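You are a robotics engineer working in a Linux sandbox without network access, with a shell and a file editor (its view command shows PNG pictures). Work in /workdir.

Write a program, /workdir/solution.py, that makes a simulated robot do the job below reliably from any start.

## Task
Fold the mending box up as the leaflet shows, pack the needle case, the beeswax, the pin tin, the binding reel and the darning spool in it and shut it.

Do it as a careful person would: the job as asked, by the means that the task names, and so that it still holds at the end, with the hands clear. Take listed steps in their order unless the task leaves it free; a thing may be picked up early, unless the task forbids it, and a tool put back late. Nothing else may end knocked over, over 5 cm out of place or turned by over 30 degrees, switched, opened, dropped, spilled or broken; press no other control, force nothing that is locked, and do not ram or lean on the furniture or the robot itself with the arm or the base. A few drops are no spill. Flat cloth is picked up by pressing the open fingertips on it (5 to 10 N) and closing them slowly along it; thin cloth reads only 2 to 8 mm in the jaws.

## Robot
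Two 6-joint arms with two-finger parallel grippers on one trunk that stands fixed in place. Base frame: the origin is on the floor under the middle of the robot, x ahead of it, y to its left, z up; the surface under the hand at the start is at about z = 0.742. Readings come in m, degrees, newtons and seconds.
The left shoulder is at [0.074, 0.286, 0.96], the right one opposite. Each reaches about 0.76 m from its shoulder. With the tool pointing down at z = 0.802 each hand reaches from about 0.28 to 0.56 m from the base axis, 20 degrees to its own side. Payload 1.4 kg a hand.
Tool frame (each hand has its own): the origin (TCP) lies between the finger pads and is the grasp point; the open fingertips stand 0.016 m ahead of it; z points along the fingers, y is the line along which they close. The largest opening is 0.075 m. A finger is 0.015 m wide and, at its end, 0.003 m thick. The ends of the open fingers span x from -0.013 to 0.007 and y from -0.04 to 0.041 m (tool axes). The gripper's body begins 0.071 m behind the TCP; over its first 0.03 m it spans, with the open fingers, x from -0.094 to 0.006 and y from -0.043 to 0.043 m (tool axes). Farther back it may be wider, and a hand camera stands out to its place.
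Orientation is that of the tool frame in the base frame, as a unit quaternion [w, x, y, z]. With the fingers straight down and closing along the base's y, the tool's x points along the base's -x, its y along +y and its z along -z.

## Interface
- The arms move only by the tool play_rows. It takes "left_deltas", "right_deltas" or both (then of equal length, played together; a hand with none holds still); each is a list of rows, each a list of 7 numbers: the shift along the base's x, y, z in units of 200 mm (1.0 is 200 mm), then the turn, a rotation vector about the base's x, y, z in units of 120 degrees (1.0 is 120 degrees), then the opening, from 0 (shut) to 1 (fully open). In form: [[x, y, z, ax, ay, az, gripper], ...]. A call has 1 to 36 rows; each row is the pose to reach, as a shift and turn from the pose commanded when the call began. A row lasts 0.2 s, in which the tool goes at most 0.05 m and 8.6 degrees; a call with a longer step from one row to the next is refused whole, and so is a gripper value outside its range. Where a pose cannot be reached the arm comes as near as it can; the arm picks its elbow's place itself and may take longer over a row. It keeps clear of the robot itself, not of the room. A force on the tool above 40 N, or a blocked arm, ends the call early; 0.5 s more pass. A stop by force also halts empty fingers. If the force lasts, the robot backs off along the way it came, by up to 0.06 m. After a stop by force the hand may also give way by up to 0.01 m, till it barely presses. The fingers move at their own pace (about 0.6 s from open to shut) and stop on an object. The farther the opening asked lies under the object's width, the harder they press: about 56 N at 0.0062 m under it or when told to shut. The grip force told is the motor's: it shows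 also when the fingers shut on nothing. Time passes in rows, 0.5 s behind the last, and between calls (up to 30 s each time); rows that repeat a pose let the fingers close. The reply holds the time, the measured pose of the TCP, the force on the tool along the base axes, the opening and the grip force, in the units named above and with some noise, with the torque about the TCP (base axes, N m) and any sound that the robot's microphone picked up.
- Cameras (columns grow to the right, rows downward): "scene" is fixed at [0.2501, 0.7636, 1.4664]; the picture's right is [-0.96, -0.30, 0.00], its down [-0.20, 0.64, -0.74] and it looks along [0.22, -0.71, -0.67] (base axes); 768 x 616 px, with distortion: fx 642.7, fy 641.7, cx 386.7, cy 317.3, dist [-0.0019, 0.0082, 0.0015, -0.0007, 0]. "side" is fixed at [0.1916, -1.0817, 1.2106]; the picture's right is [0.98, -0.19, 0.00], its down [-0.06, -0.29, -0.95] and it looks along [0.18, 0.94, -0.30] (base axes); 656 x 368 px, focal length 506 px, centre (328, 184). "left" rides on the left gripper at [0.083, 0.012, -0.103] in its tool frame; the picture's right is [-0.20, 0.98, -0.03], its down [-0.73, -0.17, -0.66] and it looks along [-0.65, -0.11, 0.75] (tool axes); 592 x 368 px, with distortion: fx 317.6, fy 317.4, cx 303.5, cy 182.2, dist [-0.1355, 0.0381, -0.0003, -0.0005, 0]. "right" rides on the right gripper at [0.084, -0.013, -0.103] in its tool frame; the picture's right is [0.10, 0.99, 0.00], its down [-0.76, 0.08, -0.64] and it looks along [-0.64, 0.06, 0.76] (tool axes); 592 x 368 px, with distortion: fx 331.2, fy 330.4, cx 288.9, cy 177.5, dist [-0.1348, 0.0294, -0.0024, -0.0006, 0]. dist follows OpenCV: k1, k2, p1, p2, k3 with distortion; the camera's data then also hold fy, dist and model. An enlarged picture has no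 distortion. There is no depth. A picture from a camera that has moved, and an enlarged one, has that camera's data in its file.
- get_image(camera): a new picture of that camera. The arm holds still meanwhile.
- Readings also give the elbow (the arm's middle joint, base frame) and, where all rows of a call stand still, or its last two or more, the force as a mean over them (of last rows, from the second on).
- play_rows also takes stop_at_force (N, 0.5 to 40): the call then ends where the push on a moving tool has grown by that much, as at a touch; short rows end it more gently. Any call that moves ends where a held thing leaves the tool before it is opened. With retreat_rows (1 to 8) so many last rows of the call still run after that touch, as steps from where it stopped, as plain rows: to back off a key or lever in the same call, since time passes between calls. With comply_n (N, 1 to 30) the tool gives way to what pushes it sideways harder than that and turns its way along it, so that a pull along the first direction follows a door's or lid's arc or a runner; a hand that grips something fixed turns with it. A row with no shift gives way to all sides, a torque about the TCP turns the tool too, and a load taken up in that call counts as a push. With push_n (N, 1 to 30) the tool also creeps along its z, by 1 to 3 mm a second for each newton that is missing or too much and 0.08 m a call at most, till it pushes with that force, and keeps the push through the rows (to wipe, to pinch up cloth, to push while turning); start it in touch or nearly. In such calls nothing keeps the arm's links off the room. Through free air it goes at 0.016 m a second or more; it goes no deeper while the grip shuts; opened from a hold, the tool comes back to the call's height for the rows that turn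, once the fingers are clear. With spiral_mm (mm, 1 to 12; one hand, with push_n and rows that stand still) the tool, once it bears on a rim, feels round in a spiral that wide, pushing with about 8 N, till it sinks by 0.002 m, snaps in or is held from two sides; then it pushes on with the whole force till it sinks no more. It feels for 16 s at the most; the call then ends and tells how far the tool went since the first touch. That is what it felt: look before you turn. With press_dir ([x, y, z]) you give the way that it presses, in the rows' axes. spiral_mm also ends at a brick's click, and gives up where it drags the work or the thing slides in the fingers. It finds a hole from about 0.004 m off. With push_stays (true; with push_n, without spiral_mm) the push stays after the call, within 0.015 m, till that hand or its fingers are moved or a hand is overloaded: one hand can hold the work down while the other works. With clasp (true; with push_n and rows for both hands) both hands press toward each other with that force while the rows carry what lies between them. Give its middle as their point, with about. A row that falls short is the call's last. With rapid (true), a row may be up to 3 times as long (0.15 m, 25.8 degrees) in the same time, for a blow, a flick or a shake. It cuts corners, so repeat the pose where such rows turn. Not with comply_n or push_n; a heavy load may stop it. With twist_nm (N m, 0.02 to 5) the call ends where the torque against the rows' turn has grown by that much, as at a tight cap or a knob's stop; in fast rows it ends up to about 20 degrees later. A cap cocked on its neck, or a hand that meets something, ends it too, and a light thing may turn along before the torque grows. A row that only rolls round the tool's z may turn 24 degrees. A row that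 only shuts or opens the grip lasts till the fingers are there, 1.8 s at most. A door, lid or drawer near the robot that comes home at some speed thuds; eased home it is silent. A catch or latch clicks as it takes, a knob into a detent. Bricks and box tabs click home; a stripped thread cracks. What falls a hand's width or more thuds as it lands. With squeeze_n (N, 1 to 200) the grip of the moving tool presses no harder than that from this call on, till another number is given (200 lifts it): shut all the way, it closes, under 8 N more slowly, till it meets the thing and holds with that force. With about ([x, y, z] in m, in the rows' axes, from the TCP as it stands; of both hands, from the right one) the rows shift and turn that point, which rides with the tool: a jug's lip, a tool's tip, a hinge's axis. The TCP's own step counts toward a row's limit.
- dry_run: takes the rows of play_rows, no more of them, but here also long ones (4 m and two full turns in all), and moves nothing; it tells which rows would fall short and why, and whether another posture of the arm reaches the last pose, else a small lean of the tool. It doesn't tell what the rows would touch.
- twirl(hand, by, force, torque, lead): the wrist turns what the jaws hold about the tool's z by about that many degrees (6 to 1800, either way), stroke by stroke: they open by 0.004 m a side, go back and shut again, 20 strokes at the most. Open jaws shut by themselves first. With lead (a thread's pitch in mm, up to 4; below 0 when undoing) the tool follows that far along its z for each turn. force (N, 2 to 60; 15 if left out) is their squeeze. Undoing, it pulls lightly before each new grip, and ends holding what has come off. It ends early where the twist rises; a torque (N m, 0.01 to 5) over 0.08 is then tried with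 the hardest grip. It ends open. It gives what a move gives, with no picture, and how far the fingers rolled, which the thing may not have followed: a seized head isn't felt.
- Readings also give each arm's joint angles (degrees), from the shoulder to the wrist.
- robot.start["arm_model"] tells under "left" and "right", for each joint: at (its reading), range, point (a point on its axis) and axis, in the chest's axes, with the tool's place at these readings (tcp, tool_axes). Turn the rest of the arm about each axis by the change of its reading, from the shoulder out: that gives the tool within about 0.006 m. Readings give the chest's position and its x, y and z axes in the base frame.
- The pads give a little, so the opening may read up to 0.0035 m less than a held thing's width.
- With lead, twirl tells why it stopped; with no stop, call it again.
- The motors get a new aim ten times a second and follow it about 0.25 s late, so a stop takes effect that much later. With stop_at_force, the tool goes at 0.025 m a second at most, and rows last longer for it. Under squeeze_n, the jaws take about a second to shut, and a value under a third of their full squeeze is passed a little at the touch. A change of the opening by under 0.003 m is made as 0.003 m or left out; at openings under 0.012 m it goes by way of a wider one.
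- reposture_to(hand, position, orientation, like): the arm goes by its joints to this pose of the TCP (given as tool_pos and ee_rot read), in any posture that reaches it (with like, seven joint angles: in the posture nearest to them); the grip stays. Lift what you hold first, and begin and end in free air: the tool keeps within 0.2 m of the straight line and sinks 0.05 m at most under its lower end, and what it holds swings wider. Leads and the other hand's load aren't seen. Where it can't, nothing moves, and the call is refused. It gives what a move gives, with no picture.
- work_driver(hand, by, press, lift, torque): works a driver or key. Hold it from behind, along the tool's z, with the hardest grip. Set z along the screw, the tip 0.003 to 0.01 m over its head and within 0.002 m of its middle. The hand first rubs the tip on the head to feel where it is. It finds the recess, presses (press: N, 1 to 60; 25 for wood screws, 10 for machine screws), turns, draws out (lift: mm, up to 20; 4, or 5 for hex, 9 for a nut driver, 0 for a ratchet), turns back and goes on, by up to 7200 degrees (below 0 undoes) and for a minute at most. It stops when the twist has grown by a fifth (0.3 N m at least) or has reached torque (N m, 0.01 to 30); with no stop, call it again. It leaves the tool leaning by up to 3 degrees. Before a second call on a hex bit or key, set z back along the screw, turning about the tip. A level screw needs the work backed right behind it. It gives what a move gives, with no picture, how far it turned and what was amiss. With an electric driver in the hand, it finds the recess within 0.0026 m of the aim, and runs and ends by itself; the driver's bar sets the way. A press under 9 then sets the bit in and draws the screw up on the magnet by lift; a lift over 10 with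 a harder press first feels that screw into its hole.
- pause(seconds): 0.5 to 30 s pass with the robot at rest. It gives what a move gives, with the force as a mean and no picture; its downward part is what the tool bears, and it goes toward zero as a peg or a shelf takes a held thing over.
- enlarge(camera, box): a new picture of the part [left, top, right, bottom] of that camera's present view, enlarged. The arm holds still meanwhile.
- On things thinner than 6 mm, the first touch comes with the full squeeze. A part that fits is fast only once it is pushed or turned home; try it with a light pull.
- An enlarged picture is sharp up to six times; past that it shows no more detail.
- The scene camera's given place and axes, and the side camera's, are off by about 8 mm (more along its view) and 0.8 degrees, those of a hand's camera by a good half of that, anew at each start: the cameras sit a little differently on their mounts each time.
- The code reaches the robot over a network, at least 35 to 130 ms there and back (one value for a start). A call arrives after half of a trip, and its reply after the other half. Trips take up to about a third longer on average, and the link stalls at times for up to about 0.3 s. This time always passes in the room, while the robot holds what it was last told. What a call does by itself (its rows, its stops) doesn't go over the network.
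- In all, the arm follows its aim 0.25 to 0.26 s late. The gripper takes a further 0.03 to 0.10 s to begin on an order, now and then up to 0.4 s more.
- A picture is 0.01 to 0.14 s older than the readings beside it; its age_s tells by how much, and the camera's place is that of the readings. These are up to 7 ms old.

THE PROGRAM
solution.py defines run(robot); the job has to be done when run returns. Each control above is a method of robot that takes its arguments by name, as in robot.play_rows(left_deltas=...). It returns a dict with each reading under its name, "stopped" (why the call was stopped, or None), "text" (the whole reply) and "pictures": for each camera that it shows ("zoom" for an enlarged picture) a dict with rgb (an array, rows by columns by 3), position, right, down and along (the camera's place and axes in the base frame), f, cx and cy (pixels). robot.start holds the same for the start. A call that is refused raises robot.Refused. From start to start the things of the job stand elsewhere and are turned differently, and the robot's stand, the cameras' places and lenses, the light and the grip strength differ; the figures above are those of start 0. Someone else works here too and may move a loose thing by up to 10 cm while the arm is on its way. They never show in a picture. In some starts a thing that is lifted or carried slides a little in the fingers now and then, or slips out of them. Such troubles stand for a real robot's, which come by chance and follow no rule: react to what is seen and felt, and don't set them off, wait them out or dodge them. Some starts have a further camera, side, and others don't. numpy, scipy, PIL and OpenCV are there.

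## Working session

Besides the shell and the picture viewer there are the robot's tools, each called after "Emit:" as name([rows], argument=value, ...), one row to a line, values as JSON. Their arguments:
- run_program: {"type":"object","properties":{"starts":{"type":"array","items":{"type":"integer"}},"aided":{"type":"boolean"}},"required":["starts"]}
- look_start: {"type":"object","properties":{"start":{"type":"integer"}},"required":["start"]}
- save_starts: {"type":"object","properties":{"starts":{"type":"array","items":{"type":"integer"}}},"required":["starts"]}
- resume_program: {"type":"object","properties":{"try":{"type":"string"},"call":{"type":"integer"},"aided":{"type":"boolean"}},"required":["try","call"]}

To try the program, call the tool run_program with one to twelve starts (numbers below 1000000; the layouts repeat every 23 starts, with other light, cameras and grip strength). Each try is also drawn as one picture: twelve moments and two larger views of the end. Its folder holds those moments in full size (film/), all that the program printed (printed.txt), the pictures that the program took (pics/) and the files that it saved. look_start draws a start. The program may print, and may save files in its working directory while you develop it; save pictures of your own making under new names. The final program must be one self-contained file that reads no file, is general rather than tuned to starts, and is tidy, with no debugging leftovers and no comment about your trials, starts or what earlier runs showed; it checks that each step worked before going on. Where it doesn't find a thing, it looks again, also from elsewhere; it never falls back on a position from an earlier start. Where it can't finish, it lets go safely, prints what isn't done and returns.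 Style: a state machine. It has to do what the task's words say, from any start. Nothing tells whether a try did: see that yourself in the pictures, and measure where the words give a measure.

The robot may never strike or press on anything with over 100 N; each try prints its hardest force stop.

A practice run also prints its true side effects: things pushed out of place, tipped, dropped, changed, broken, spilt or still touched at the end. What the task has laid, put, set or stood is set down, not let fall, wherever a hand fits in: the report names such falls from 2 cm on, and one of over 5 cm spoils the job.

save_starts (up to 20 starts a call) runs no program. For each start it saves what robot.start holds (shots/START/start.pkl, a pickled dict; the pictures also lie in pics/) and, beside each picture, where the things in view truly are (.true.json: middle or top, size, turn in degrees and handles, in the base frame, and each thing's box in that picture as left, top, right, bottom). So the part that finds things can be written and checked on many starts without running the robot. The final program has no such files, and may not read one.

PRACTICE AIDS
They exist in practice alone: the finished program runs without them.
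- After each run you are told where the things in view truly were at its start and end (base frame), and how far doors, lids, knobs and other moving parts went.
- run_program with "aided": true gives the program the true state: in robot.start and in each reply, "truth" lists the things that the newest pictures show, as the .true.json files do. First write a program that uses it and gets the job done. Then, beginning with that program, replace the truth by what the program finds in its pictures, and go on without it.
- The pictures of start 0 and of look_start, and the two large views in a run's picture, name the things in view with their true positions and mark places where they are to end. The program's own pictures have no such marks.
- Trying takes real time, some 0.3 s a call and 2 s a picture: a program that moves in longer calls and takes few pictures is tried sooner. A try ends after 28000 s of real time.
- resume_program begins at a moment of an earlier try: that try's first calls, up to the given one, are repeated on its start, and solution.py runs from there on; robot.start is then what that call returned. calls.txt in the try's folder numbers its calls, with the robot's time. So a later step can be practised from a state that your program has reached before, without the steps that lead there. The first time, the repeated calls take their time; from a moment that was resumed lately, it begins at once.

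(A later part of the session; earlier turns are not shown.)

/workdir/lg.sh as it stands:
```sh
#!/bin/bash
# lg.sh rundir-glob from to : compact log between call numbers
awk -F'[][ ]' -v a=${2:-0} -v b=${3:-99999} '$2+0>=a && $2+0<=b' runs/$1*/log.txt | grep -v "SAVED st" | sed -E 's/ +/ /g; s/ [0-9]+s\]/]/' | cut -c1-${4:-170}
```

View /workdir/runs/069_start288/film.png

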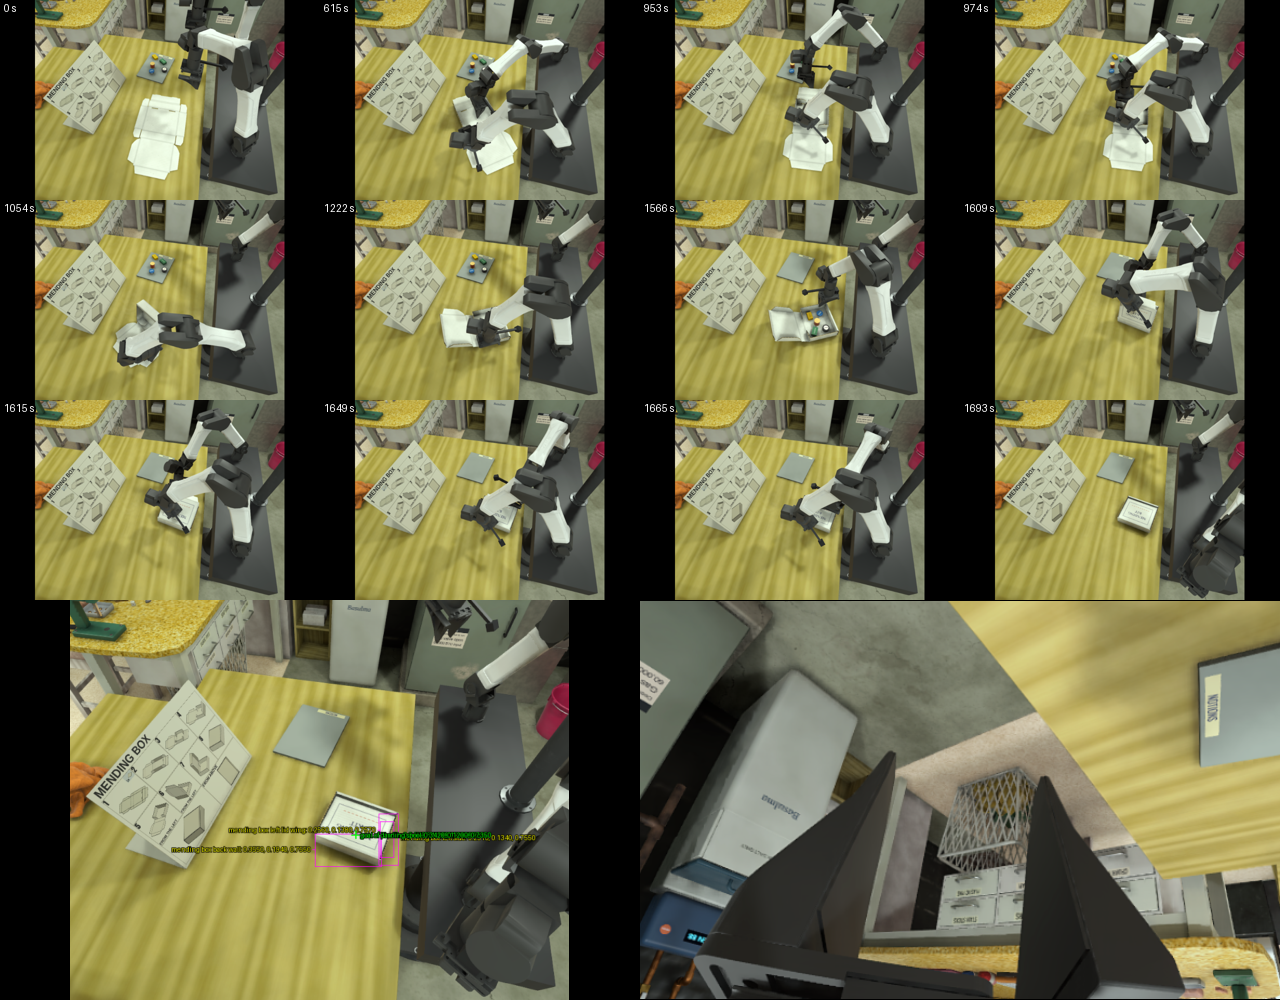

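```bash
cd /workdir; ./lg.sh 069_start290 470 560 190 | tail -32; grep -h -B9 -A8 "STUCK" runs/067_start282/log.txt | cut -c1-190; sed -n 205,243p src/ways.py
```

```text
[487] . raise err [ 1.04 -3.53 0.23] F 2.0 w 12.9 inner=1/5 top=1/9
[489] . raise err [2.94 7.75 5.54] F 2.5 w 26.0 front=55/46 top=5/9
[492] . raise err [1.6 0.39 1.77] F 2.1 w 44.4 front=70/68 inner=5/5
[494] . raise err [1.72 0.55 1.38] F 2.0 w 44.4 front=91/90 inner=6/5 top=8/9
[496] . roll err [1.16 2.23 0.57] F 5.0 w 44.4 earR=97/90 front=91/91 inner=12/13 top=20/15
[498] . roll err [0.93 0.75 1.3 ] F 4.6 w 44.6 earR=97/90 front=91/91 inner=12/13 top=34/30
[500] . roll err [ 0.81 0.84 -0.47] F 4.7 w 44.6 earR=97/90 front=91/91 inner=12/13 top=52/45
[502] . roll err [ 0.57 -3.01 -0.99] F 4.5 w 44.9 earR=97/90 front=91/91 inner=12/13 top=67/60
[504] . roll err [ 0.69 -4.03 0.5 ] F 4.5 w 44.9 earL=98/94 earR=98/90 front=91/91 inner=13/13 top=79/75
[507] . roll err [ 0.57 -4.13 2.45] F 5.9 w 42.1 earR=97/90 front=91/91 inner=15/13 top=91/90
[509] . roll err [ 0.72 -3.54 -2.02] F 6.9 w 39.1 front=91/90 inner=26/25 sideL=92/87 top=99/92
[511] . roll err [0.48 1.8 0.93] F 5.4 w 36.3 front=91/90 inner=28/38 sideL=92/87 top=99/92
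[513] . roll err [0.3 2.87 1.37] F 4.7 w 30.6 front=91/90 inner=39/50 sideL=92/87 top=99/92
[515] . roll err [0.66 3.88 2.18] F 4.0 w 26.2 front=91/90 inner=48/62 sideL=92/87 top=99/92
[516] REPLY ['stopped in row 1 (right hand): the held thing left the tool; the commanded pose is now the measured one']
[521] . roll err [0.77 4.71 4.14] F 5.8 w 21.2 front=90/90 inner=58/74 sideL=92/87 top=98/92
[523] . press err [6.42 5.44 5.59] F 0.0 w 16.8 front=90/90 inner=78/90 top=84/90
[526] REPLY ['stopped in row 1 (left hand): the force on the tool passed its limit at 40 N (the readings are from after the stop); the commanded pose is now the measured one']
[526] STUCK lock the front wall the move was cut short: stopped in row 1 (left hand): the force on the tool passed its limit at 40 N (the readings are from after the stop); the commanded pos
[526] SAVED clear_hands
[529] astray right [15.91 3.7 ] [0. 0. 0.]
[534] astray left [6.28 2.02] [0. 0. 0.]
[538] survey (0.349 0.205 6) front=91 inner=98 376 0.93 ERR 1.0mm 0.0 
[538] SAVED press_tabs
[538] == seating left x=0 force=22 skew=0 roll=90 0.93
[542] glance 514 0.85 ERR 0.8mm 0.0 
[546] REPLY ['heard: click, click']
[550] survey (0.349 0.205 6) front=90 342 0.92 ERR 0.6mm 0.0 
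[550] SAVED raise_back
[550] place [ 0.38 0.28 -16.18] 0.61 5.88 0.13
[550] == carrying left panel=sideL along=-40 angle=0 skew=0 flip=1 1.0
[554] glance 487 0.79 ERR 0.7mm 0.1 top-9 inner+10
[560 986s]     . roll err [ 0.86 -0.54  0.6 ] F 5.1 w 45.2 earL=98/90 front=91/91 inner=13/13 top=72/75
[563 988s]     . roll err [ 2.1  -1.94  0.25] F 5.9 w 42.6 earL=98/90 earR=98/93 front=91/91 inner=13/13 sideL=90/85 top=88/90
[565 990s]     . roll err [-2.72 -1.52 -0.2 ] F 6.4 w 39.7 front=90/90 inner=15/25 sideL=91/85 top=98/92
[568 992s]     . roll err [-3.13 -0.18  1.44] F 6.5 w 37.1 front=91/90 inner=24/38 sideL=91/85 top=99/92
[570 993s]     . roll err [-3.32  3.18  2.86] F 5.8 w 32.2 front=91/90 inner=30/50 sideL=91/85 top=99/92
[572 995s]     . roll err [-3.35  3.25  2.56] F 5.4 w 25.8 front=91/90 inner=44/62 sideL=91/85 top=99/92
[576 998s]     . roll err [-2.77  3.14  4.27] F 6.5 w 20.3 front=91/90 inner=56/74 sideL=91/85 top=98/92
[578 999s]     . press err [-2.74  3.74  3.96] F 0.0 w 18.3 front=89/90 inner=63/90 sideL=90/85 top=95/90
[583 1009s]   REPLY ['heard: click, click', 'stopped in row 6 (left hand): the force on the tool passed its limit at 40 N (the readings are from after the stop); the commanded pose is now th
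[583 1009s] STUCK lock the front wall the move was cut short: stopped in row 6 (left hand): the force on the tool passed its limit at 40 N (the readings are from after the stop); the command
[583 1009s] SAVED stuck583
[583 1009s] SAVED clear_hands
[586 1016s]    astray right [12.88  3.67] [0. 0. 0.]
[591 1025s]    astray left [9.56 3.13] [0. 0. 0.]
[595 1027s]   survey (0.297 0.148 4) front=91 inner=98 570 0.95 ERR 0.7mm 0.2 
[595 1027s] SAVED raise_back
[595 1027s] place [  0.38   0.22 -25.91] 0.58 6.93 0.1
[595 1027s] == carrying left panel=sideR along=-40 twist=0 skew=0 flip=-1 0.97
    return way, abs(skew) / 100 + 0.3 * abs(math.cos(roll * DEG))


def rolling(box, x, skew, flip, tilt):
    """One finger pushes the inner wall up and over, both press the double wall shut, and the first drags its tabs down into the floor."""
    def posture(curl):
        R = (box.T[:3, :3] @ rot(vec(np.interp(curl, (90, 155), (tilt, 0)) * DEG, 0, 0))
             @ rot(vec(0, skew * DEG, 0)) @ aimed(-UP, (flip, 0, 0)))
        return R, np.sign(R[:, 1] @ box.along(0, 1))

    def at(phase, front, top, inner, force):
        state, curl = box.bent(front=front, top=top, inner=inner), top + inner
        (R, finger), gap = posture(curl), np.interp(front, (30, 70), (0.012, 0.046))
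        if curl > 90:
            gap = min(gap, apply(inv(box.T), state.at(x, -156.4, -1.5, 'inner'))[1] + 0.0785 + 0.004 * (curl < 170))
        push = state.along(0, 0, force, 'inner')
        push[:2] *= np.interp(curl, (90, 140), (1, 0))
        return Station(phase, bearing_on(R, gap, [finger], state, 'inner', (x, -168.4), 0.012), gap, state, touch, push)

    def raising(phase, front, force):
        """A wall that has been rolled before stays curled; then the outer finger raises it."""
        if curled < 70:
            return at(phase, front, box['top'] + 3 * force, box['inner'] + 2.5 * force, force)
        (R, finger), state = posture(0), box.bent(front=front)
        return Station(phase, bearing_on(R, 0.06, [-finger], state, 'front', (x, -119.8), 0.009), 0.06, state, touch,
                       state.along(0, 0, 2.5 * force, 'front'))

    touch, curled = ['front', 'top', 'inner'], box['top'] + box['inner']
    first = raising('near', box['front'], 0)
    way = [first._replace(phase='over', T=shifted(first.T, box.along(0, -0.03, 0.03))),
           first._replace(T=shifted(first.T, box.along(0, -0.012)))]
    way += [raising('raise', front, 2) for front in np.linspace(box['front'], 90, 4)]
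    way += [at('roll', 91, top, 13, 5) for top in (15, 30, 45, 60, 75, 90) if top + 13 > curled]
    way += [at('roll', 90, 92, inner, 6) for inner in (25, 38, 50, 62, 74)]
    last = at('press', 90, 90, 90, 0)._replace(gap=0.0, touch=touch + ['floor'])
    way += [last] + [last._replace(phase='lock', gap=0.015, push=box.along(0, -13, -force)) for force in (4, 10, 15)]
    return way + releasing(last, 0.07), abs(skew) / 120 + abs(x) / 200 + abs(tilt - 30) / 100
```

```bash
cd /workdir; cat final.sh; ./final.sh; grep -n -i -E "truth|pickle|open\(|log\(|#D|debug|trial|earlier run|SPY|print\(" solution.py | grep -v "np.log"; sed -n 1,50p solution.py; grep -n "  # " solution.py | cut -c1-60 >/dev/null; grep -o -E "# .*" solution.py | grep -v -- "-----"
```

```text
#!/bin/bash
# tidy build
cd /workdir/src; cat $(for m in base carton vision track things arm bench watch ways plan hands job; do echo $m.py; done) | grep -v '#D$' > ../solution.py; cd ..; python3 -m py_compile solution.py && python3 lint.py
2463 lines; longest 140 ; >140: 0
WORD start  1531 start = P[(P @ (R[:, 2] + ahead / 3)).argmax()]
WORD start  1532 P = P[(start - P) @ inward < depth] - start
WORD start  1533 return pose(R, edge + depth * inward - start - (P @ ahead).max() * ahead)
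WORD start  1909 node = start = np.unravel_index(np.linalg.norm((PLACES - here) / (0.02, 0.02, 7.5), axis=3).argmin()
2301:            print('Not done: %s.' % ', '.join(state.task for state in self.states()[1:] if state.due()))
2302:            print(*('Trouble in trying to %s: %s.' % pair for pair in troubles), sep='\n')
2304:            print('The box is folded, packed and shut.')
"""Folds the mending box from its flat blank, packs the five sewing things in it and shuts it.

The blank serves as the target on which the cameras and both arms are calibrated. From then on a model of the carton,
rigid panels on creases, is fitted to the pictures after every action, and the state machine in `Job` reads from it
which of the leaflet's steps is due. Each step is planned for whichever hand and grip suit it best; where none does,
the carton is first slid to a better place.
"""
import itertools
import math
import re
from collections import Counter, namedtuple
from contextlib import suppress
from functools import cached_property

import numpy as np
import cv2
from scipy import ndimage
from scipy.optimize import least_squares
from scipy.spatial.distance import cdist
from scipy.spatial.transform import Rotation as Rot

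DEG = math.pi / 180
MM = 0.001
UP = np.array([0.0, 0.0, 1.0])


def vec(*a):
    return np.array(a, float)


def unit(v):
    v = np.asarray(v, float)
    return v / np.linalg.norm(v)


def rot(v):
    """Rotation matrix of a rotation vector."""
    return cv2.Rodrigues(np.asarray(v, float))[0]


def rotvec(R):
    return Rot.from_matrix(R).as_rotvec()


def pose(R=None, p=(0, 0, 0)):
    T = np.eye(4)
    if R is not None:
        T[:3, :3] = R
    T[:3, 3] = p
    return T
# The carton: rigid panels on creases. Flat coordinates in mm: x to the right, y toward the lid.
# without its tabs in the floor, the front wall springs open
# without its flap tucked in, so does the lid
# Pictures, and fitting the carton's model to the edges in them
# The table and the things on it
# A mark is a part known by its colour: its width and its two ends as parts of the size, its hues and its least saturation.
# proof: the least share of the item that has its last mark's colour
# The arms
# how many balls cover the arm's links, the fingers, and their front halves
# a joint that is sent much farther than it can go counts as blocked
# how far the fingertips yield to each newton without the readings showing it
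# What calibration finds: joint zeros, mount tilt, mount shift, camera turn, camera shift, wrist give.
# of the joints on a tool straight ahead
# whether the last call ended with the arms' push taken off
# while an item is held: the arm, and the way by which it was picked up
# The bench: what is known about the surroundings, and safe travel through them
# another state that the carton may be in, while that is being found out
# Looking: calibration on the flat blank, then keeping track of the carton and the items
# Ways to work the carton. Each gives the hand's stations for one choice of grip and posture.
# Without a look from the hand, a stretched arm is not exact enough.
# Carrying out the steps
# worked: the creases that it bends. dwell: seconds to hold the bend. pin: the other hand's force, and where it may press.
# A wall that is half rolled follows the opening fingers.
# A wing that lands on a wall stops the lid, which is then eased open again.
# The job, as a state machine. After every action the next state is read from what was seen.
# The blank pivots on a far pin.
# With its lid off the table the carton needs less room.
# The lid may hide one that was seen before.
# Where one item keeps giving trouble, a neighbour may be in the way.
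```

Emit:
run_program(starts=[299,300,301,302,303,304,305,306,307,308])

```text
start 299: the program ran to its end; ended at 1552 s after 850 calls; force stops 0; side effects: none; picture: runs/070_start299/film.png
truly, at the start (base frame, m): mending box middle [0.393, 0.149, 0.744], turned -24.0 degrees; needle case middle [0.455, -0.146, 0.759], turned -168.0 degrees; mending box inside top [0.394, 0.15, 0.745], turned -24.0 degrees; beeswax middle [0.452, -0.228, 0.761], turned 29.0 degrees; pin tin middle [0.549, -0.106, 0.761], turned 166.0 degrees; binding reel middle [0.601, -0.211, 0.762], turned 114.0 degrees; darning spool middle [0.553, -0.207, 0.765], turned -119.0 degrees; mending box left front ear middle [0.25, 0.102, 0.744], turned to -0.0 degrees (shut 90.0, open 0.0); mending box wall top middle [0.344, 0.036, 0.744], turned to -0.0 degrees (shut 90.0, open 0.0); mending box inner wall middle [0.334, 0.014, 0.744], turned to 0.0 degrees (shut 90.0, open 0.0); mending box front wall middle [0.354, 0.059, 0.744], turned to -0.0 degrees (shut 90.0, open 0.0); mending box left side middle [0.29, 0.194, 0.744], turned to 0.0 degrees (shut 90.0, open 0.0); mending box right front ear middle [0.457, 0.012, 0.744], turned to -0.0 degrees (shut 90.0, open 0.0); mending box left back ear middle [0.329, 0.283, 0.744], turned to 0.0 degrees (shut 90.0, open 0.0); mending box right side middle [0.497, 0.104, 0.744], turned to 0.0 degrees (shut 90.0, open 0.0); mending box back wall middle [0.433, 0.239, 0.744], turned to -0.0 degrees (shut 90.0, open 0.0)
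truly, at the end (base frame, m): mending box middle [0.349, 0.058, 0.744], turned -154.0 degrees; needle case middle [0.324, 0.006, 0.754], turned 147.0 degrees; mending box inside top [0.35, 0.056, 0.745], turned -154.0 degrees; beeswax middle [0.408, 0.051, 0.755], turned 27.0 degrees; pin tin middle [0.379, 0.1, 0.755], turned 133.0 degrees; binding reel middle [0.348, 0.053, 0.756], turned 155.0 degrees; darning spool middle [0.298, 0.061, 0.759], turned 159.0 degrees
truly, parts that move: mending box left front ear turns from 90 (shut) to 0 (open) degrees: -0 at the start, -1 to 149.6 on the way, 89.5 at the end; mending box wall top turns from 90 (shut) to 0 (open) degrees: -0 at the start, -0 to 98.2 on the way, 82.9 at the end; mending box inner wall turns from 90 (shut) to 0 (open) degrees: 0 at the start, 0 to 109.3 on the way, 96.1 at the end; mending box front wall turns from 90 (shut) to 0 (open) degrees: -0 at the start, -0 to 90.9 on the way, 89.4 at the end; mending box left side turns from 90 (shut) to 0 (open) degrees: 0 at the start, 0 to 142.7 on the way, 89.5 at the end; mending box right front ear turns from 90 (shut) to 0 (open) degrees: -0 at the start, -8.3 to 153.4 on the way, 89.5 at the end; mending box left back ear turns from 90 (shut) to 0 (open) degrees: 0 at the start, -10.9 to 151.8 on the way, 89.7 at the end; mending box right side turns from 90 (shut) to 0 (open) degrees: 0 at the start, -0.4 to 144.8 on the way, 89.5 at the end
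The box is folded, packed and shut.

start 300: the program ran to its end; ended at 1571 s after 852 calls; force stops 0; side effects: none; picture: runs/070_start300/film.png
truly, at the start (base frame, m): mending box middle [0.425, 0.214, 0.738], turned -47.0 degrees; needle case middle [0.459, -0.127, 0.755], turned -149.0 degrees; mending box inside top [0.427, 0.215, 0.739], turned -47.0 degrees; beeswax middle [0.55, -0.17, 0.756], turned -160.0 degrees; pin tin middle [0.466, -0.257, 0.757], turned -167.0 degrees; binding reel middle [0.387, -0.276, 0.755], turned -175.0 degrees; darning spool middle [0.426, -0.221, 0.759], turned -54.0 degrees; mending box inner wall middle [0.317, 0.113, 0.738], turned to 0.0 degrees (shut 90.0, open 0.0); mending box wall top middle [0.335, 0.13, 0.738], turned to -0.0 degrees (shut 90.0, open 0.0); mending box front wall middle [0.353, 0.147, 0.738], turned to -0.0 degrees (shut 90.0, open 0.0); mending box left front ear middle [0.275, 0.228, 0.738], turned to -0.0 degrees (shut 90.0, open 0.0); mending box right front ear middle [0.429, 0.063, 0.738], turned to -0.0 degrees (shut 90.0, open 0.0); mending box left side middle [0.348, 0.297, 0.738], turned to 0.0 degrees (shut 90.0, open 0.0); mending box right side middle [0.502, 0.131, 0.738], turned to 0.0 degrees (shut 90.0, open 0.0); mending box back wall middle [0.497, 0.281, 0.738], turned to -0.0 degrees (shut 90.0, open 0.0); mending box left back ear middle [0.42, 0.363, 0.738], turned to 0.0 degrees (shut 90.0, open 0.0)
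truly, at the end (base frame, m): mending box middle [0.42, 0.146, 0.738], turned 43.0 degrees; needle case middle [0.368, 0.141, 0.749], turned -141.0 degrees; mending box inside top [0.419, 0.147, 0.739], turned 43.0 degrees; beeswax middle [0.406, 0.098, 0.75], turned -137.0 degrees; pin tin middle [0.435, 0.199, 0.751], turned -20.0 degrees; binding reel middle [0.473, 0.158, 0.749], turned 151.0 degrees; darning spool middle [0.418, 0.147, 0.754], turned -117.0 degrees; mending box back wall middle [0.367, 0.203, 0.76], turned to 87.3 degrees (shut 90.0, open 0.0); mending box right back ear middle [0.42, 0.245, 0.76], turned to 89.6 degrees (shut 90.0, open 0.0); mending box left back ear middle [0.321, 0.154, 0.76], turned to 89.6 degrees (shut 90.0, open 0.0); notions board middle [0.459, -0.215, 0.741], turned 142.0 degrees
truly, parts that move: mending box inner wall turns from 90 (shut) to 0 (open) degrees: 0 at the start, 0 to 109.9 on the way, 97.6 at the end; mending box wall top turns from 90 (shut) to 0 (open) degrees: -0 at the start, -0 to 98.4 on the way, 81.4 at the end; mending box front wall turns from 90 (shut) to 0 (open) degrees: -0 at the start, -0 to 90.9 on the way, 89.4 at the end; mending box left front ear turns from 90 (shut) to 0 (open) degrees: -0 at the start, -18.8 to 159.5 on the way, 89.5 at the end; mending box right front ear turns from 90 (shut) to 0 (open) degrees: -0 at the start, -7.9 to 158.2 on the way, 89.5 at the end; mending box left side turns from 90 (shut) to 0 (open) degrees: 0 at the start, 0 to 144.4 on the way, 88.7 at the end; mending box right side turns from 90 (shut) to 0 (open) degrees: 0 at the start, -0.3 to 144.6 on the way, 88.9 at the end; mending box back wall turns from 90 (shut) to 0 (open) degrees: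 -0 at the start, -1.2 to 90.6 on the way, 87.3 at the end
The box is folded, packed and shut.

start 301: the program ran to its end; ended at 1587 s after 905 calls; force stops 0; side effects: none; picture: runs/070_start301/film.png
truly, at the start (base frame, m): mending box middle [0.414, 0.161, 0.747], turned -82.0 degrees; needle case middle [0.581, -0.021, 0.763], turned 46.0 degrees; mending box inside top [0.416, 0.161, 0.749], turned -82.0 degrees; beeswax middle [0.478, -0.058, 0.764], turned -92.0 degrees; pin tin middle [0.568, -0.206, 0.764], turned -148.0 degrees; binding reel middle [0.56, -0.127, 0.764], turned -40.0 degrees; darning spool middle [0.475, -0.13, 0.768], turned 173.0 degrees; mending box wall top middle [0.292, 0.144, 0.747], turned to -0.0 degrees (shut 90.0, open 0.0); mending box front wall middle [0.317, 0.147, 0.747], turned to -0.0 degrees (shut 90.0, open 0.0); mending box inner wall middle [0.268, 0.14, 0.747], turned to -0.0 degrees (shut 90.0, open 0.0); mending box left front ear middle [0.299, 0.259, 0.747], turned to -0.0 degrees (shut 90.0, open 0.0); mending box right front ear middle [0.331, 0.035, 0.747], turned to -0.0 degrees (shut 90.0, open 0.0); mending box left side middle [0.398, 0.273, 0.747], turned to 0.0 degrees (shut 90.0, open 0.0); mending box right side middle [0.43, 0.049, 0.747], turned to 0.0 degrees (shut 90.0, open 0.0); mending box back wall middle [0.511, 0.175, 0.747], turned to -0.0 degrees (shut 90.0, open 0.0); mending box left back ear middle [0.495, 0.287, 0.747], turned to 0.0 degrees (shut 90.0, open 0.0)
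truly, at the end (base frame, m): mending box middle [0.415, 0.147, 0.747], turned -143.0 degrees; needle case middle [0.414, 0.144, 0.757], turned -143.0 degrees; mending box inside top [0.417, 0.146, 0.749], turned -143.0 degrees; beeswax middle [0.363, 0.142, 0.758], turned 98.0 degrees; pin tin middle [0.438, 0.199, 0.759], turned 27.0 degrees; binding reel middle [0.473, 0.152, 0.759], turned 91.0 degrees; darning spool middle [0.396, 0.095, 0.763], turned 169.0 degrees; mending box wall top middle [0.371, 0.206, 0.791], turned to 79.8 degrees (shut 90.0, open 0.0); mending box front wall middle [0.369, 0.209, 0.769], turned to 89.4 degrees (shut 90.0, open 0.0); mending box inner wall middle [0.373, 0.203, 0.77], turned to 99.1 degrees (shut 90.0, open 0.0); mending box right front ear middle [0.32, 0.167, 0.769], turned to 89.5 degrees (shut 90.0, open 0.0); mending box left front ear middle [0.422, 0.245, 0.769], turned to 89.5 degrees (shut 90.0, open 0.0); mending box lid flap middle [0.376, 0.199, 0.768], turned to 84.9 degrees (shut 90.0, open 0.0); mending box lid middle [0.42, 0.142, 0.788], turned to 94.7 degrees (shut 90.0, open 0.0)
truly, parts that move: mending box wall top turns from 90 (shut) to 0 (open) degrees: -0 at the start, -0 to 98.6 on the way, 79.8 at the end; mending box front wall turns from 90 (shut) to 0 (open) degrees: -0 at the start, -0.4 to 90.8 on the way, 89.4 at the end; mending box inner wall turns from 90 (shut) to 0 (open) degrees: -0 at the start, -0 to 109.6 on the way, 99.1 at the end; mending box left front ear turns from 90 (shut) to 0 (open) degrees: -0 at the start, -19.6 to 157.3 on the way, 89.5 at the end; mending box right front ear turns from 90 (shut) to 0 (open) degrees: -0 at the start, -17.1 to 151.7 on the way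, 89.5 at the end; mending box left side turns from 90 (shut) to 0 (open) degrees: 0 at the start, 0 to 144.7 on the way, 89.5 at the end; mending box right side turns from 90 (shut) to 0 (open) degrees: 0 at the start, 0 to 143.7 on the way, 89.5 at the end; mending box back wall turns from 90 (shut) to 0 (open) degrees: -0 at the start, -1 to 90.6 on the way, 87.2 at the end
The box is folded, packed and shut.

start 302: the program ran to its end; ended at 1596 s after 890 calls; force stops 0; side effects: none; picture: runs/070_start302/film.png
truly, at the start (base frame, m): mending box middle [0.521, 0.168, 0.736], turned 2.0 degrees; needle case middle [0.527, -0.095, 0.752], turned 167.0 degrees; mending box inside top [0.521, 0.17, 0.737], turned 2.0 degrees; beeswax middle [0.573, -0.188, 0.754], turned -68.0 degrees; pin tin middle [0.375, -0.163, 0.754], turned -6.0 degrees; binding reel middle [0.472, -0.232, 0.753], turned 135.0 degrees; darning spool middle [0.439, -0.115, 0.759], turned -66.0 degrees; notions board middle [0.486, -0.16, 0.739], turned 91.0 degrees; mending box left front ear middle [0.412, 0.063, 0.736], turned to -0.0 degrees (shut 90.0, open 0.0); mending box left side middle [0.407, 0.164, 0.736], turned to 0.0 degrees (shut 90.0, open 0.0); mending box left back ear middle [0.404, 0.261, 0.736], turned to 0.0 degrees (shut 90.0, open 0.0); mending box inner wall middle [0.526, 0.021, 0.736], turned to 0.0 degrees (shut 90.0, open 0.0); mending box wall top middle [0.526, 0.045, 0.736], turned to -0.0 degrees (shut 90.0, open 0.0); mending box front wall middle [0.525, 0.07, 0.736], turned to -0.0 degrees (shut 90.0, open 0.0); mending box left lid wing middle [0.41, 0.358, 0.736], turned to 0.0 degrees (shut 90.0, open 0.0);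 mending box back wall middle [0.517, 0.266, 0.736], turned to -0.0 degrees (shut 90.0, open 0.0)
truly, at the end (base frame, m): mending box middle [0.34, 0.115, 0.736], turned -9.0 degrees; needle case middle [0.301, 0.152, 0.746], turned 172.0 degrees; mending box inside top [0.341, 0.116, 0.737], turned -9.0 degrees; beeswax middle [0.292, 0.096, 0.748], turned -99.0 degrees; pin tin middle [0.341, 0.113, 0.748], turned -14.0 degrees; binding reel middle [0.392, 0.139, 0.747], turned 21.0 degrees; darning spool middle [0.385, 0.08, 0.753], turned 136.0 degrees; mending box left back ear middle [0.285, 0.197, 0.757], turned to 89.6 degrees (shut 90.0, open 0.0); mending box back wall middle [0.352, 0.191, 0.757], turned to 87.2 degrees (shut 90.0, open 0.0); mending box left lid wing middle [0.254, 0.132, 0.76], turned to 87.4 degrees (shut 90.0, open 0.0); mending box left side middle [0.25, 0.128, 0.757], turned to 89.4 degrees (shut 90.0, open 0.0)
truly, parts that move: mending box left front ear turns from 90 (shut) to 0 (open) degrees: -0 at the start, -18.7 to 148.8 on the way, 89.5 at the end; mending box left side turns from 90 (shut) to 0 (open) degrees: 0 at the start, 0 to 144.4 on the way, 89.4 at the end; mending box left back ear turns from 90 (shut) to 0 (open) degrees: 0 at the start, -16 to 154.1 on the way, 89.6 at the end; mending box inner wall turns from 90 (shut) to 0 (open) degrees: 0 at the start, 0 to 109.8 on the way, 94.7 at the end; mending box wall top turns from 90 (shut) to 0 (open) degrees: -0 at the start, -0 to 98.6 on the way, 84.3 at the end; mending box front wall turns from 90 (shut) to 0 (open) degrees: -0 at the start, -1.1 to 90.8 on the way, 89.3 at the end; mending box left lid wing turns from 90 (shut) to 0 (open) degrees: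 0 at the start, 0 to 144.8 on the way, 87.4 at the end; mending box back wall turns from 90 (shut) to 0 (open) degrees: -0 at the start, -1.2 to 90.6 on the way, 87.2 at the end
The box is folded, packed and shut.

start 303: the program ran to its end; ended at 1745 s after 1048 calls; force stops 0; side effects: none; picture: runs/070_start303/film.png
truly, at the start (base frame, m): mending box middle [0.367, 0.273, 0.735], turned 1.0 degrees; needle case middle [0.273, -0.091, 0.752], turned 73.0 degrees; mending box inside top [0.367, 0.275, 0.737], turned 1.0 degrees; beeswax middle [0.277, -0.023, 0.753], turned -98.0 degrees; pin tin middle [0.341, -0.011, 0.753], turned 164.0 degrees; binding reel middle [0.41, -0.056, 0.752], turned 134.0 degrees; darning spool middle [0.352, -0.092, 0.757], turned -117.0 degrees; notions board middle [0.332, -0.057, 0.738], turned -95.0 degrees; mending box front wall middle [0.369, 0.175, 0.735], turned to -0.0 degrees (shut 90.0, open 0.0); mending box wall top middle [0.369, 0.15, 0.735], turned to -0.0 degrees (shut 90.0, open 0.0); mending box left front ear middle [0.256, 0.171, 0.735], turned to -0.0 degrees (shut 90.0, open 0.0); mending box left side middle [0.254, 0.272, 0.735], turned to 0.0 degrees (shut 90.0, open 0.0); mending box inner wall middle [0.37, 0.126, 0.735], turned to 0.0 degrees (shut 90.0, open 0.0); mending box back wall middle [0.366, 0.372, 0.735], turned to -0.0 degrees (shut 90.0, open 0.0); mending box right front ear middle [0.482, 0.175, 0.735], turned to -0.0 degrees (shut 90.0, open 0.0); mending box right side middle [0.481, 0.275, 0.735], turned to 0.0 degrees (shut 90.0, open 0.0)
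truly, at the end (base frame, m): mending box middle [0.381, 0.323, 0.735], turned -153.0 degrees; needle case middle [0.439, 0.313, 0.745], turned -122.0 degrees; mending box inside top [0.382, 0.322, 0.737], turned -153.0 degrees; beeswax middle [0.354, 0.273, 0.746], turned 28.0 degrees; pin tin middle [0.409, 0.363, 0.747], turned -121.0 degrees; binding reel middle [0.378, 0.317, 0.746], turned 131.0 degrees; darning spool middle [0.324, 0.319, 0.751], turned -105.0 degrees; mending box right front ear middle [0.291, 0.36, 0.757], turned to 89.5 degrees (shut 90.0, open 0.0); mending box wall top middle [0.348, 0.389, 0.779], turned to 81.5 degrees (shut 90.0, open 0.0); mending box front wall middle [0.347, 0.392, 0.757], turned to 89.4 degrees (shut 90.0, open 0.0); mending box inner wall middle [0.35, 0.385, 0.758], turned to 97.5 degrees (shut 90.0, open 0.0); mending box lid flap middle [0.352, 0.381, 0.757], turned to 85.2 degrees (shut 90.0, open 0.0); mending box right side middle [0.299, 0.282, 0.757], turned to 89.4 degrees (shut 90.0, open 0.0); mending box right lid wing middle [0.305, 0.279, 0.76], turned to 88.2 degrees (shut 90.0, open 0.0); mending box left front ear middle [0.406, 0.418, 0.757], turned to 89.5 degrees (shut 90.0, open 0.0); mending box lid middle [0.384, 0.317, 0.776], turned to 94.4 degrees (shut 90.0, open 0.0)
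truly, parts that move: mending box front wall turns from 90 (shut) to 0 (open) degrees: -0 at the start, -0 to 91 on the way, 89.4 at the end; mending box wall top turns from 90 (shut) to 0 (open) degrees: -0 at the start, -0 to 98.6 on the way, 81.5 at the end; mending box left front ear turns from 90 (shut) to 0 (open) degrees: -0 at the start, -14.6 to 154.2 on the way, 89.5 at the end; mending box left side turns from 90 (shut) to 0 (open) degrees: 0 at the start, -0.4 to 143 on the way, 89.4 at the end; mending box inner wall turns from 90 (shut) to 0 (open) degrees: 0 at the start, 0 to 109.7 on the way, 97.5 at the end; mending box back wall turns from 90 (shut) to 0 (open) degrees: -0 at the start, -1.3 to 90.6 on the way, 87.2 at the end; mending box right front ear turns from 90 (shut) to 0 (open) degrees: -0 at the start, -7.6 to 155.2 on the way, 89.5 at the end; mending box right side turns from 90 (shut) to 0 (open) degrees: 0 at the start, -0.2 to 144.4 on the way, 89.4 at the end
The box is folded, packed and shut.

start 304: the program ran to its end; ended at 1657 s after 1019 calls; force stops 0; side effects: none; picture: runs/070_start304/film.png
truly, at the start (base frame, m): mending box middle [0.474, 0.218, 0.745], turned 27.0 degrees; needle case middle [0.493, -0.106, 0.762], turned -141.0 degrees; mending box inside top [0.473, 0.219, 0.747], turned 27.0 degrees; beeswax middle [0.534, -0.01, 0.764], turned 18.0 degrees; pin tin middle [0.614, -0.088, 0.763], turned 70.0 degrees; binding reel middle [0.604, -0.172, 0.764], turned 165.0 degrees; darning spool middle [0.537, -0.165, 0.77], turned -41.0 degrees; mending box left side middle [0.374, 0.165, 0.745], turned to 0.0 degrees (shut 90.0, open 0.0); mending box left back ear middle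 [0.329, 0.252, 0.745], turned to 0.0 degrees (shut 90.0, open 0.0); mending box left front ear middle [0.42, 0.076, 0.745], turned to -0.0 degrees (shut 90.0, open 0.0); mending box left lid wing middle [0.293, 0.342, 0.745], turned to 0.0 degrees (shut 90.0, open 0.0); mending box back wall middle [0.429, 0.305, 0.745], turned to -0.0 degrees (shut 90.0, open 0.0); mending box front wall middle [0.519, 0.13, 0.745], turned to -0.0 degrees (shut 90.0, open 0.0); mending box wall top middle [0.531, 0.108, 0.745], turned to -0.0 degrees (shut 90.0, open 0.0); mending box inner wall middle [0.542, 0.086, 0.745], turned to 0.0 degrees (shut 90.0, open 0.0); mending box lid middle [0.386, 0.387, 0.745], turned to 0.0 degrees (shut 90.0, open 0.0)
truly, at the end (base frame, m): mending box middle [0.38, 0.198, 0.745], turned -143.0 degrees; needle case middle [0.363, 0.147, 0.755], turned 156.0 degrees; mending box inside top [0.381, 0.196, 0.747], turned -143.0 degrees; beeswax middle [0.402, 0.246, 0.757], turned 37.0 degrees; pin tin middle [0.38, 0.196, 0.757], turned 107.0 degrees; binding reel middle [0.435, 0.201, 0.758], turned -120.0 degrees; darning spool middle [0.329, 0.192, 0.763], turned -65.0 degrees; mending box wall top middle [0.336, 0.256, 0.789], turned to 80.6 degrees (shut 90.0, open 0.0); mending box front wall middle [0.334, 0.259, 0.767], turned to 89.4 degrees (shut 90.0, open 0.0); mending box inner wall middle [0.338, 0.253, 0.768], turned to 98.7 degrees (shut 90.0, open 0.0); mending box right front ear middle [0.285, 0.217, 0.767], turned to 89.5 degrees (shut 90.0, open 0.0); mending box lid flap middle [0.341, 0.25, 0.766], turned to 84.3 degrees (shut 90.0, open 0.0); mending box left front ear middle [0.387, 0.295, 0.767], turned to 89.5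 degrees (shut 90.0, open 0.0); mending box lid middle [0.385, 0.192, 0.786], turned to 94.8 degrees (shut 90.0, open 0.0); mending box right side middle [0.307, 0.142, 0.767], turned to 89.5 degrees (shut 90.0, open 0.0); mending box right lid wing middle [0.314, 0.141, 0.77], turned to 87.7 degrees (shut 90.0, open 0.0)
truly, parts that move: mending box left side turns from 90 (shut) to 0 (open) degrees: 0 at the start, -0.4 to 144.3 on the way, 89.5 at the end; mending box left back ear turns from 90 (shut) to 0 (open) degrees: 0 at the start, -14.8 to 155 on the way, 89.5 at the end; mending box left front ear turns from 90 (shut) to 0 (open) degrees: -0 at the start, -6.8 to 152.1 on the way, 89.5 at the end; mending box left lid wing turns from 90 (shut) to 0 (open) degrees: 0 at the start, 0 to 150.4 on the way, 88.8 at the end; mending box back wall turns from 90 (shut) to 0 (open) degrees: -0 at the start, -1.2 to 90.6 on the way, 87.2 at the end; mending box front wall turns from 90 (shut) to 0 (open) degrees: -0 at the start, -2.9 to 90.8 on the way, 89.4 at the end; mending box wall top turns from 90 (shut) to 0 (open) degrees: -0 at the start, -0 to 98.7 on the way, 80.6 at the end; mending box inner wall turns from 90 (shut) to 0 (open) degrees: 0 at the start, 0 to 109.8 on the way, 98.7 at the end
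The box is folded, packed and shut.

start 305: the program ran to its end; ended at 2061 s after 1067 calls; force stops 0; side effects: none; picture: runs/070_start305/film.png
truly, at the start (base frame, m): mending box middle [0.344, 0.243, 0.74], turned -102.0 degrees; needle case middle [0.4, -0.188, 0.756], turned -132.0 degrees; mending box inside top [0.346, 0.243, 0.742], turned -102.0 degrees; beeswax middle [0.408, -0.084, 0.757], turned 165.0 degrees; pin tin middle [0.487, -0.129, 0.758], turned 168.0 degrees; binding reel middle [0.539, -0.154, 0.758], turned -106.0 degrees; darning spool middle [0.471, -0.178, 0.763], turned -79.0 degrees; notions board middle [0.458, -0.152, 0.743], turned -99.0 degrees; mending box right side middle [0.32, 0.133, 0.74], turned to 0.0 degrees (shut 90.0, open 0.0); mending box right front ear middle [0.222, 0.154, 0.74], turned to -0.0 degrees (shut 90.0, open 0.0); mending box right back ear middle [0.416, 0.112, 0.74], turned to 0.0 degrees (shut 90.0, open 0.0); mending box front wall middle [0.248, 0.264, 0.74], turned to -0.0 degrees (shut 90.0, open 0.0); mending box wall top middle [0.224, 0.27, 0.74], turned to -0.0 degrees (shut 90.0, open 0.0); mending box back wall middle [0.44, 0.223, 0.74], turned to -0.0 degrees (shut 90.0, open 0.0); mending box inner wall middle [0.2, 0.275, 0.74], turned to 0.0 degrees (shut 90.0, open 0.0); mending box left side middle [0.368, 0.354, 0.74], turned to 0.0 degrees (shut 90.0, open 0.0)
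truly, at the end (base frame, m): mending box middle [0.57, 0.146, 0.74], turned -86.0 degrees; needle case middle [0.54, 0.098, 0.75], turned 4.0 degrees; mending box inside top [0.572, 0.146, 0.742], turned -86.0 degrees; beeswax middle [0.535, 0.191, 0.752], turned 4.0 degrees; pin tin middle [0.57, 0.145, 0.752], turned -143.0 degrees; binding reel middle [0.604, 0.102, 0.752], turned 79.0 degrees; darning spool middle [0.594, 0.194, 0.757], turned 106.0 degrees
truly, parts that move: mending box right side turns from 90 (shut) to 0 (open) degrees: 0 at the start, -0.5 to 142.2 on the way, 89.3 at the end; mending box right front ear turns from 90 (shut) to 0 (open) degrees: -0 at the start, -0.9 to 148.2 on the way, 89.5 at the end; mending box right back ear turns from 90 (shut) to 0 (open) degrees: 0 at the start, -10.1 to 151.1 on the way, 88.6 at the end; mending box front wall turns from 90 (shut) to 0 (open) degrees: -0 at the start, -0 to 91.4 on the way, 89.3 at the end; mending box wall top turns from 90 (shut) to 0 (open) degrees: -0 at the start, -0 to 98.1 on the way, 90.6 at the end; mending box back wall turns from 90 (shut) to 0 (open) degrees: -0 at the start, -1.3 to 90.6 on the way, 51.8 at the end; mending box inner wall turns from 90 (shut) to 0 (open) degrees: 0 at the start, 0 to 109.3 on the way, 88.5 at the end; mending box left side turns from 90 (shut) to 0 (open) degrees: 0 at the start, 0 to 144.5 on the way, 89.3 at the end
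Not done: fold the wings and the flap, shut the lid.
Trouble in trying to fold the wings and the flap: there is no room for the hands.
Trouble in trying to fold the wings and the flap: no free way for the right arm.

start 306: the program ran to its end; ended at 1567 s after 905 calls; force stops 0; side effects: none; picture: runs/070_start306/film.png
truly, at the start (base frame, m): mending box middle [0.267, 0.282, 0.731], turned -81.0 degrees; needle case middle [0.397, -0.044, 0.748], turned -69.0 degrees; mending box inside top [0.268, 0.282, 0.733], turned -81.0 degrees; beeswax middle [0.364, 0.012, 0.749], turned 110.0 degrees; pin tin middle [0.454, 0.055, 0.749], turned -2.0 degrees; binding reel middle [0.54, 0.003, 0.749], turned -17.0 degrees; darning spool middle [0.476, -0.018, 0.755], turned -37.0 degrees; mending box right back ear middle [0.381, 0.186, 0.731], turned to 0.0 degrees (shut 90.0, open 0.0); mending box right side middle [0.284, 0.17, 0.731], turned to 0.0 degrees (shut 90.0, open 0.0); mending box back wall middle [0.364, 0.297, 0.731], turned to 0.0 degrees (shut 90.0, open 0.0); mending box right lid wing middle [0.474, 0.21, 0.731], turned to 0.0 degrees (shut 90.0, open 0.0); mending box right front ear middle [0.185, 0.155, 0.731], turned to -0.0 degrees (shut 90.0, open 0.0); notions board middle [0.456, -0.008, 0.735], turned -73.0 degrees; mending box lid middle [0.456, 0.311, 0.731], turned to 0.0 degrees (shut 90.0, open 0.0); mending box front wall middle [0.17, 0.267, 0.731], turned to -0.0 degrees (shut 90.0, open 0.0); mending box wall top middle [0.145, 0.263, 0.731], turned to -0.0 degrees (shut 90.0, open 0.0)
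truly, at the end (base frame, m): mending box middle [0.384, 0.284, 0.731], turned -153.0 degrees; needle case middle [0.412, 0.327, 0.741], turned -1.0 degrees; mending box inside top [0.385, 0.282, 0.733], turned -153.0 degrees; beeswax middle [0.358, 0.232, 0.743], turned -119.0 degrees; pin tin middle [0.438, 0.276, 0.743], turned 57.0 degrees; binding reel middle [0.379, 0.276, 0.742], turned -4.0 degrees; darning spool middle [0.329, 0.281, 0.749], turned 90.0 degrees; mending box wall top middle [0.35, 0.349, 0.775], turned to 81.6 degrees (shut 90.0, open 0.0); mending box front wall middle [0.348, 0.352, 0.753], turned to 89.4 degrees (shut 90.0, open 0.0); mending box inner wall middle [0.352, 0.346, 0.754], turned to 97.4 degrees (shut 90.0, open 0.0); mending box lid flap middle [0.354, 0.342, 0.753], turned to 85.1 degrees (shut 90.0, open 0.0); mending box left front ear middle [0.407, 0.379, 0.753], turned to 89.5 degrees (shut 90.0, open 0.0); mending box right side middle [0.302, 0.241, 0.753], turned to 89.4 degrees (shut 90.0, open 0.0); mending box right lid wing middle [0.308, 0.239, 0.756], turned to 88.5 degrees (shut 90.0, open 0.0); mending box lid middle [0.387, 0.277, 0.772], turned to 94.5 degrees (shut 90.0, open 0.0); mending box left lid wing middle [0.464, 0.32, 0.756], turned to 87.9 degrees (shut 90.0, open 0.0)
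truly, parts that move: mending box right back ear turns from 90 (shut) to 0 (open) degrees: 0 at the start, -15.8 to 153.5 on the way, 89.5 at the end; mending box right side turns from 90 (shut) to 0 (open) degrees: 0 at the start, 0 to 144.6 on the way, 89.4 at the end; mending box back wall turns from 90 (shut) to 0 (open) degrees: 0 at the start, -1.2 to 90.6 on the way, 87.2 at the end; mending box right lid wing turns from 90 (shut) to 0 (open) degrees: 0 at the start, 0 to 149.8 on the way, 88.5 at the end; mending box right front ear turns from 90 (shut) to 0 (open) degrees: -0 at the start, -7.8 to 148 on the way, 89.5 at the end; mending box lid turns from 90 (shut) to 0 (open) degrees: 0 at the start, -1.4 to 94.5 on the way, 94.5 at the end; mending box front wall turns from 90 (shut) to 0 (open) degrees: -0 at the start, -0 to 90.7 on the way, 89.4 at the end; mending box wall top turns from 90 (shut) to 0 (open) degrees: -0 at the start, -0 to 98.5 on the way, 81.6 at the end
The box is folded, packed and shut.

start 307: the program ran to its end; ended at 1629 s after 958 calls; force stops 0; side effects: none; picture: runs/070_start307/film.png
truly, at the start (base frame, m): mending box middle [0.408, 0.129, 0.736], turned -64.0 degrees; needle case middle [0.535, -0.249, 0.753], turned -27.0 degrees; mending box inside top [0.409, 0.13, 0.737], turned -64.0 degrees; beeswax middle [0.44, -0.25, 0.754], turned -24.0 degrees; pin tin middle [0.453, -0.158, 0.754], turned -81.0 degrees; binding reel middle [0.528, -0.1, 0.753], turned -142.0 degrees; darning spool middle [0.55, -0.164, 0.759], turned -143.0 degrees; mending box front wall middle [0.319, 0.086, 0.736], turned to -0.0 degrees (shut 90.0, open 0.0); mending box wall top middle [0.297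, 0.075, 0.736], turned to -0.0 degrees (shut 90.0, open 0.0); mending box inner wall middle [0.275, 0.065, 0.736], turned to -0.0 degrees (shut 90.0, open 0.0); mending box left front ear middle [0.268, 0.187, 0.736], turned to -0.0 degrees (shut 90.0, open 0.0); mending box right front ear middle [0.367, -0.016, 0.736], turned to -0.0 degrees (shut 90.0, open 0.0); mending box left side middle [0.358, 0.231, 0.736], turned to 0.0 degrees (shut 90.0, open 0.0); notions board middle [0.505, -0.184, 0.739], turned -21.0 degrees; mending box right side middle [0.457, 0.027, 0.736], turned to 0.0 degrees (shut 90.0, open 0.0); mending box back wall middle [0.496, 0.172, 0.736], turned to -0.0 degrees (shut 90.0, open 0.0)
truly, at the end (base frame, m): mending box middle [0.379, 0.129, 0.736], turned -144.0 degrees; needle case middle [0.363, 0.076, 0.747], turned 6.0 degrees; mending box inside top [0.38, 0.128, 0.737], turned -144.0 degrees; beeswax middle [0.44, 0.131, 0.748], turned 6.0 degrees; pin tin middle [0.4, 0.179, 0.748], turned -88.0 degrees; binding reel middle [0.326, 0.123, 0.747], turned 164.0 degrees; darning spool middle [0.388, 0.126, 0.753], turned 131.0 degrees
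truly, parts that move: mending box front wall turns from 90 (shut) to 0 (open) degrees: -0 at the start, -0.2 to 91 on the way, 89.4 at the end; mending box wall top turns from 90 (shut) to 0 (open) degrees: -0 at the start, -0 to 98.6 on the way, 80.5 at the end; mending box inner wall turns from 90 (shut) to 0 (open) degrees: -0 at the start, -0 to 110.1 on the way, 98.4 at the end; mending box left front ear turns from 90 (shut) to 0 (open) degrees: -0 at the start, -19 to 153.8 on the way, 89.5 at the end; mending box right front ear turns from 90 (shut) to 0 (open) degrees: -0 at the start, -10.1 to 148.9 on the way, 89.5 at the end; mending box left side turns from 90 (shut) to 0 (open) degrees: 0 at the start, 0 to 144.5 on the way, 89.4 at the end; mending box right side turns from 90 (shut) to 0 (open) degrees: 0 at the start, 0 to 142.2 on the way, 89.4 at the end; mending box back wall turns from 90 (shut) to 0 (open) degrees: -0 at the start, -2.3 to 90.6 on the way, 87.2 at the end
The box is folded, packed and shut.

start 308: the program ran to its end; ended at 1493 s after 873 calls; force stops 0; side effects: none; picture: runs/070_start308/film.png
truly, at the start (base frame, m): mending box middle [0.411, 0.292, 0.735], turned 23.0 degrees; needle case middle [0.473, -0.258, 0.752], turned -101.0 degrees; mending box inside top [0.41, 0.294, 0.736], turned 23.0 degrees; beeswax middle [0.405, -0.215, 0.752], turned 174.0 degrees; pin tin middle [0.515, -0.092, 0.752], turned 23.0 degrees; binding reel middle [0.43, -0.17, 0.752], turned -26.0 degrees; darning spool middle [0.522, -0.192, 0.756], turned -88.0 degrees; mending box left front ear middle [0.346, 0.155, 0.735], turned to -0.0 degrees (shut 90.0, open 0.0); mending box left side middle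 [0.307, 0.247, 0.735], turned to 0.0 degrees (shut 90.0, open 0.0); notions board middle [0.473, -0.181, 0.738], turned -19.0 degrees; mending box wall top middle [0.459, 0.179, 0.735], turned to -0.0 degrees (shut 90.0, open 0.0); mending box inner wall middle [0.469, 0.156, 0.735], turned to 0.0 degrees (shut 90.0, open 0.0); mending box front wall middle [0.449, 0.202, 0.735], turned to -0.0 degrees (shut 90.0, open 0.0); mending box left back ear middle [0.268, 0.337, 0.735], turned to 0.0 degrees (shut 90.0, open 0.0); mending box right front ear middle [0.554, 0.245, 0.735], turned to -0.0 degrees (shut 90.0, open 0.0); mending box back wall middle [0.372, 0.382, 0.735], turned to -0.0 degrees (shut 90.0, open 0.0)
truly, at the end (base frame, m): mending box middle [0.387, 0.199, 0.735], turned -138.0 degrees; needle case middle [0.402, 0.249, 0.746], turned -138.0 degrees; mending box inside top [0.389, 0.197, 0.736], turned -138.0 degrees; beeswax middle [0.377, 0.146, 0.747], turned -137.0 degrees; pin tin middle [0.339, 0.188, 0.747], turned 5.0 degrees; binding reel middle [0.443, 0.206, 0.747], turned -104.0 degrees; darning spool middle [0.392, 0.198, 0.751], turned -122.0 degrees; mending box wall top middle [0.338, 0.253, 0.778], turned to 83.1 degrees (shut 90.0, open 0.0); mending box front wall middle [0.336, 0.256, 0.757], turned to 89.3 degrees (shut 90.0, open 0.0); mending box inner wall middle [0.341, 0.25, 0.758], turned to 95.9 degrees (shut 90.0, open 0.0); mending box left front ear middle [0.386, 0.297, 0.757], turned to 89.5 degrees (shut 90.0, open 0.0); mending box lid flap middle [0.344, 0.247, 0.756], turned to 84.9 degrees (shut 90.0, open 0.0); mending box right front ear middle [0.29, 0.21, 0.757], turned to 89.5 degrees (shut 90.0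, open 0.0); mending box lid middle [0.392, 0.194, 0.776], turned to 94.7 degrees (shut 90.0, open 0.0); mending box left side middle [0.455, 0.26, 0.757], turned to 89.5 degrees (shut 90.0, open 0.0); mending box left lid wing middle [0.456, 0.254, 0.759], turned to 88.2 degrees (shut 90.0, open 0.0)
truly, parts that move: mending box left front ear turns from 90 (shut) to 0 (open) degrees: -0 at the start, -18 to 148.6 on the way, 89.5 at the end; mending box left side turns from 90 (shut) to 0 (open) degrees: 0 at the start, -0.3 to 144.1 on the way, 89.5 at the end; mending box wall top turns from 90 (shut) to 0 (open) degrees: -0 at the start, -0 to 98 on the way, 83.1 at the end; mending box inner wall turns from 90 (shut) to 0 (open) degrees: 0 at the start, 0 to 110 on the way, 95.9 at the end; mending box front wall turns from 90 (shut) to 0 (open) degrees: -0 at the start, -0 to 90.8 on the way, 89.3 at the end; mending box left back ear turns from 90 (shut) to 0 (open) degrees: 0 at the start, -14.8 to 155.8 on the way, 89.4 at the end; mending box right front ear turns from 90 (shut) to 0 (open) degrees: -0 at the start, -6.4 to 150.8 on the way, 89.5 at the end; mending box back wall turns from 90 (shut) to 0 (open) degrees: -0 at the start, -1.1 to 90.6 on the way, 87.2 at the end
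The box is folded, packed and shut.
```

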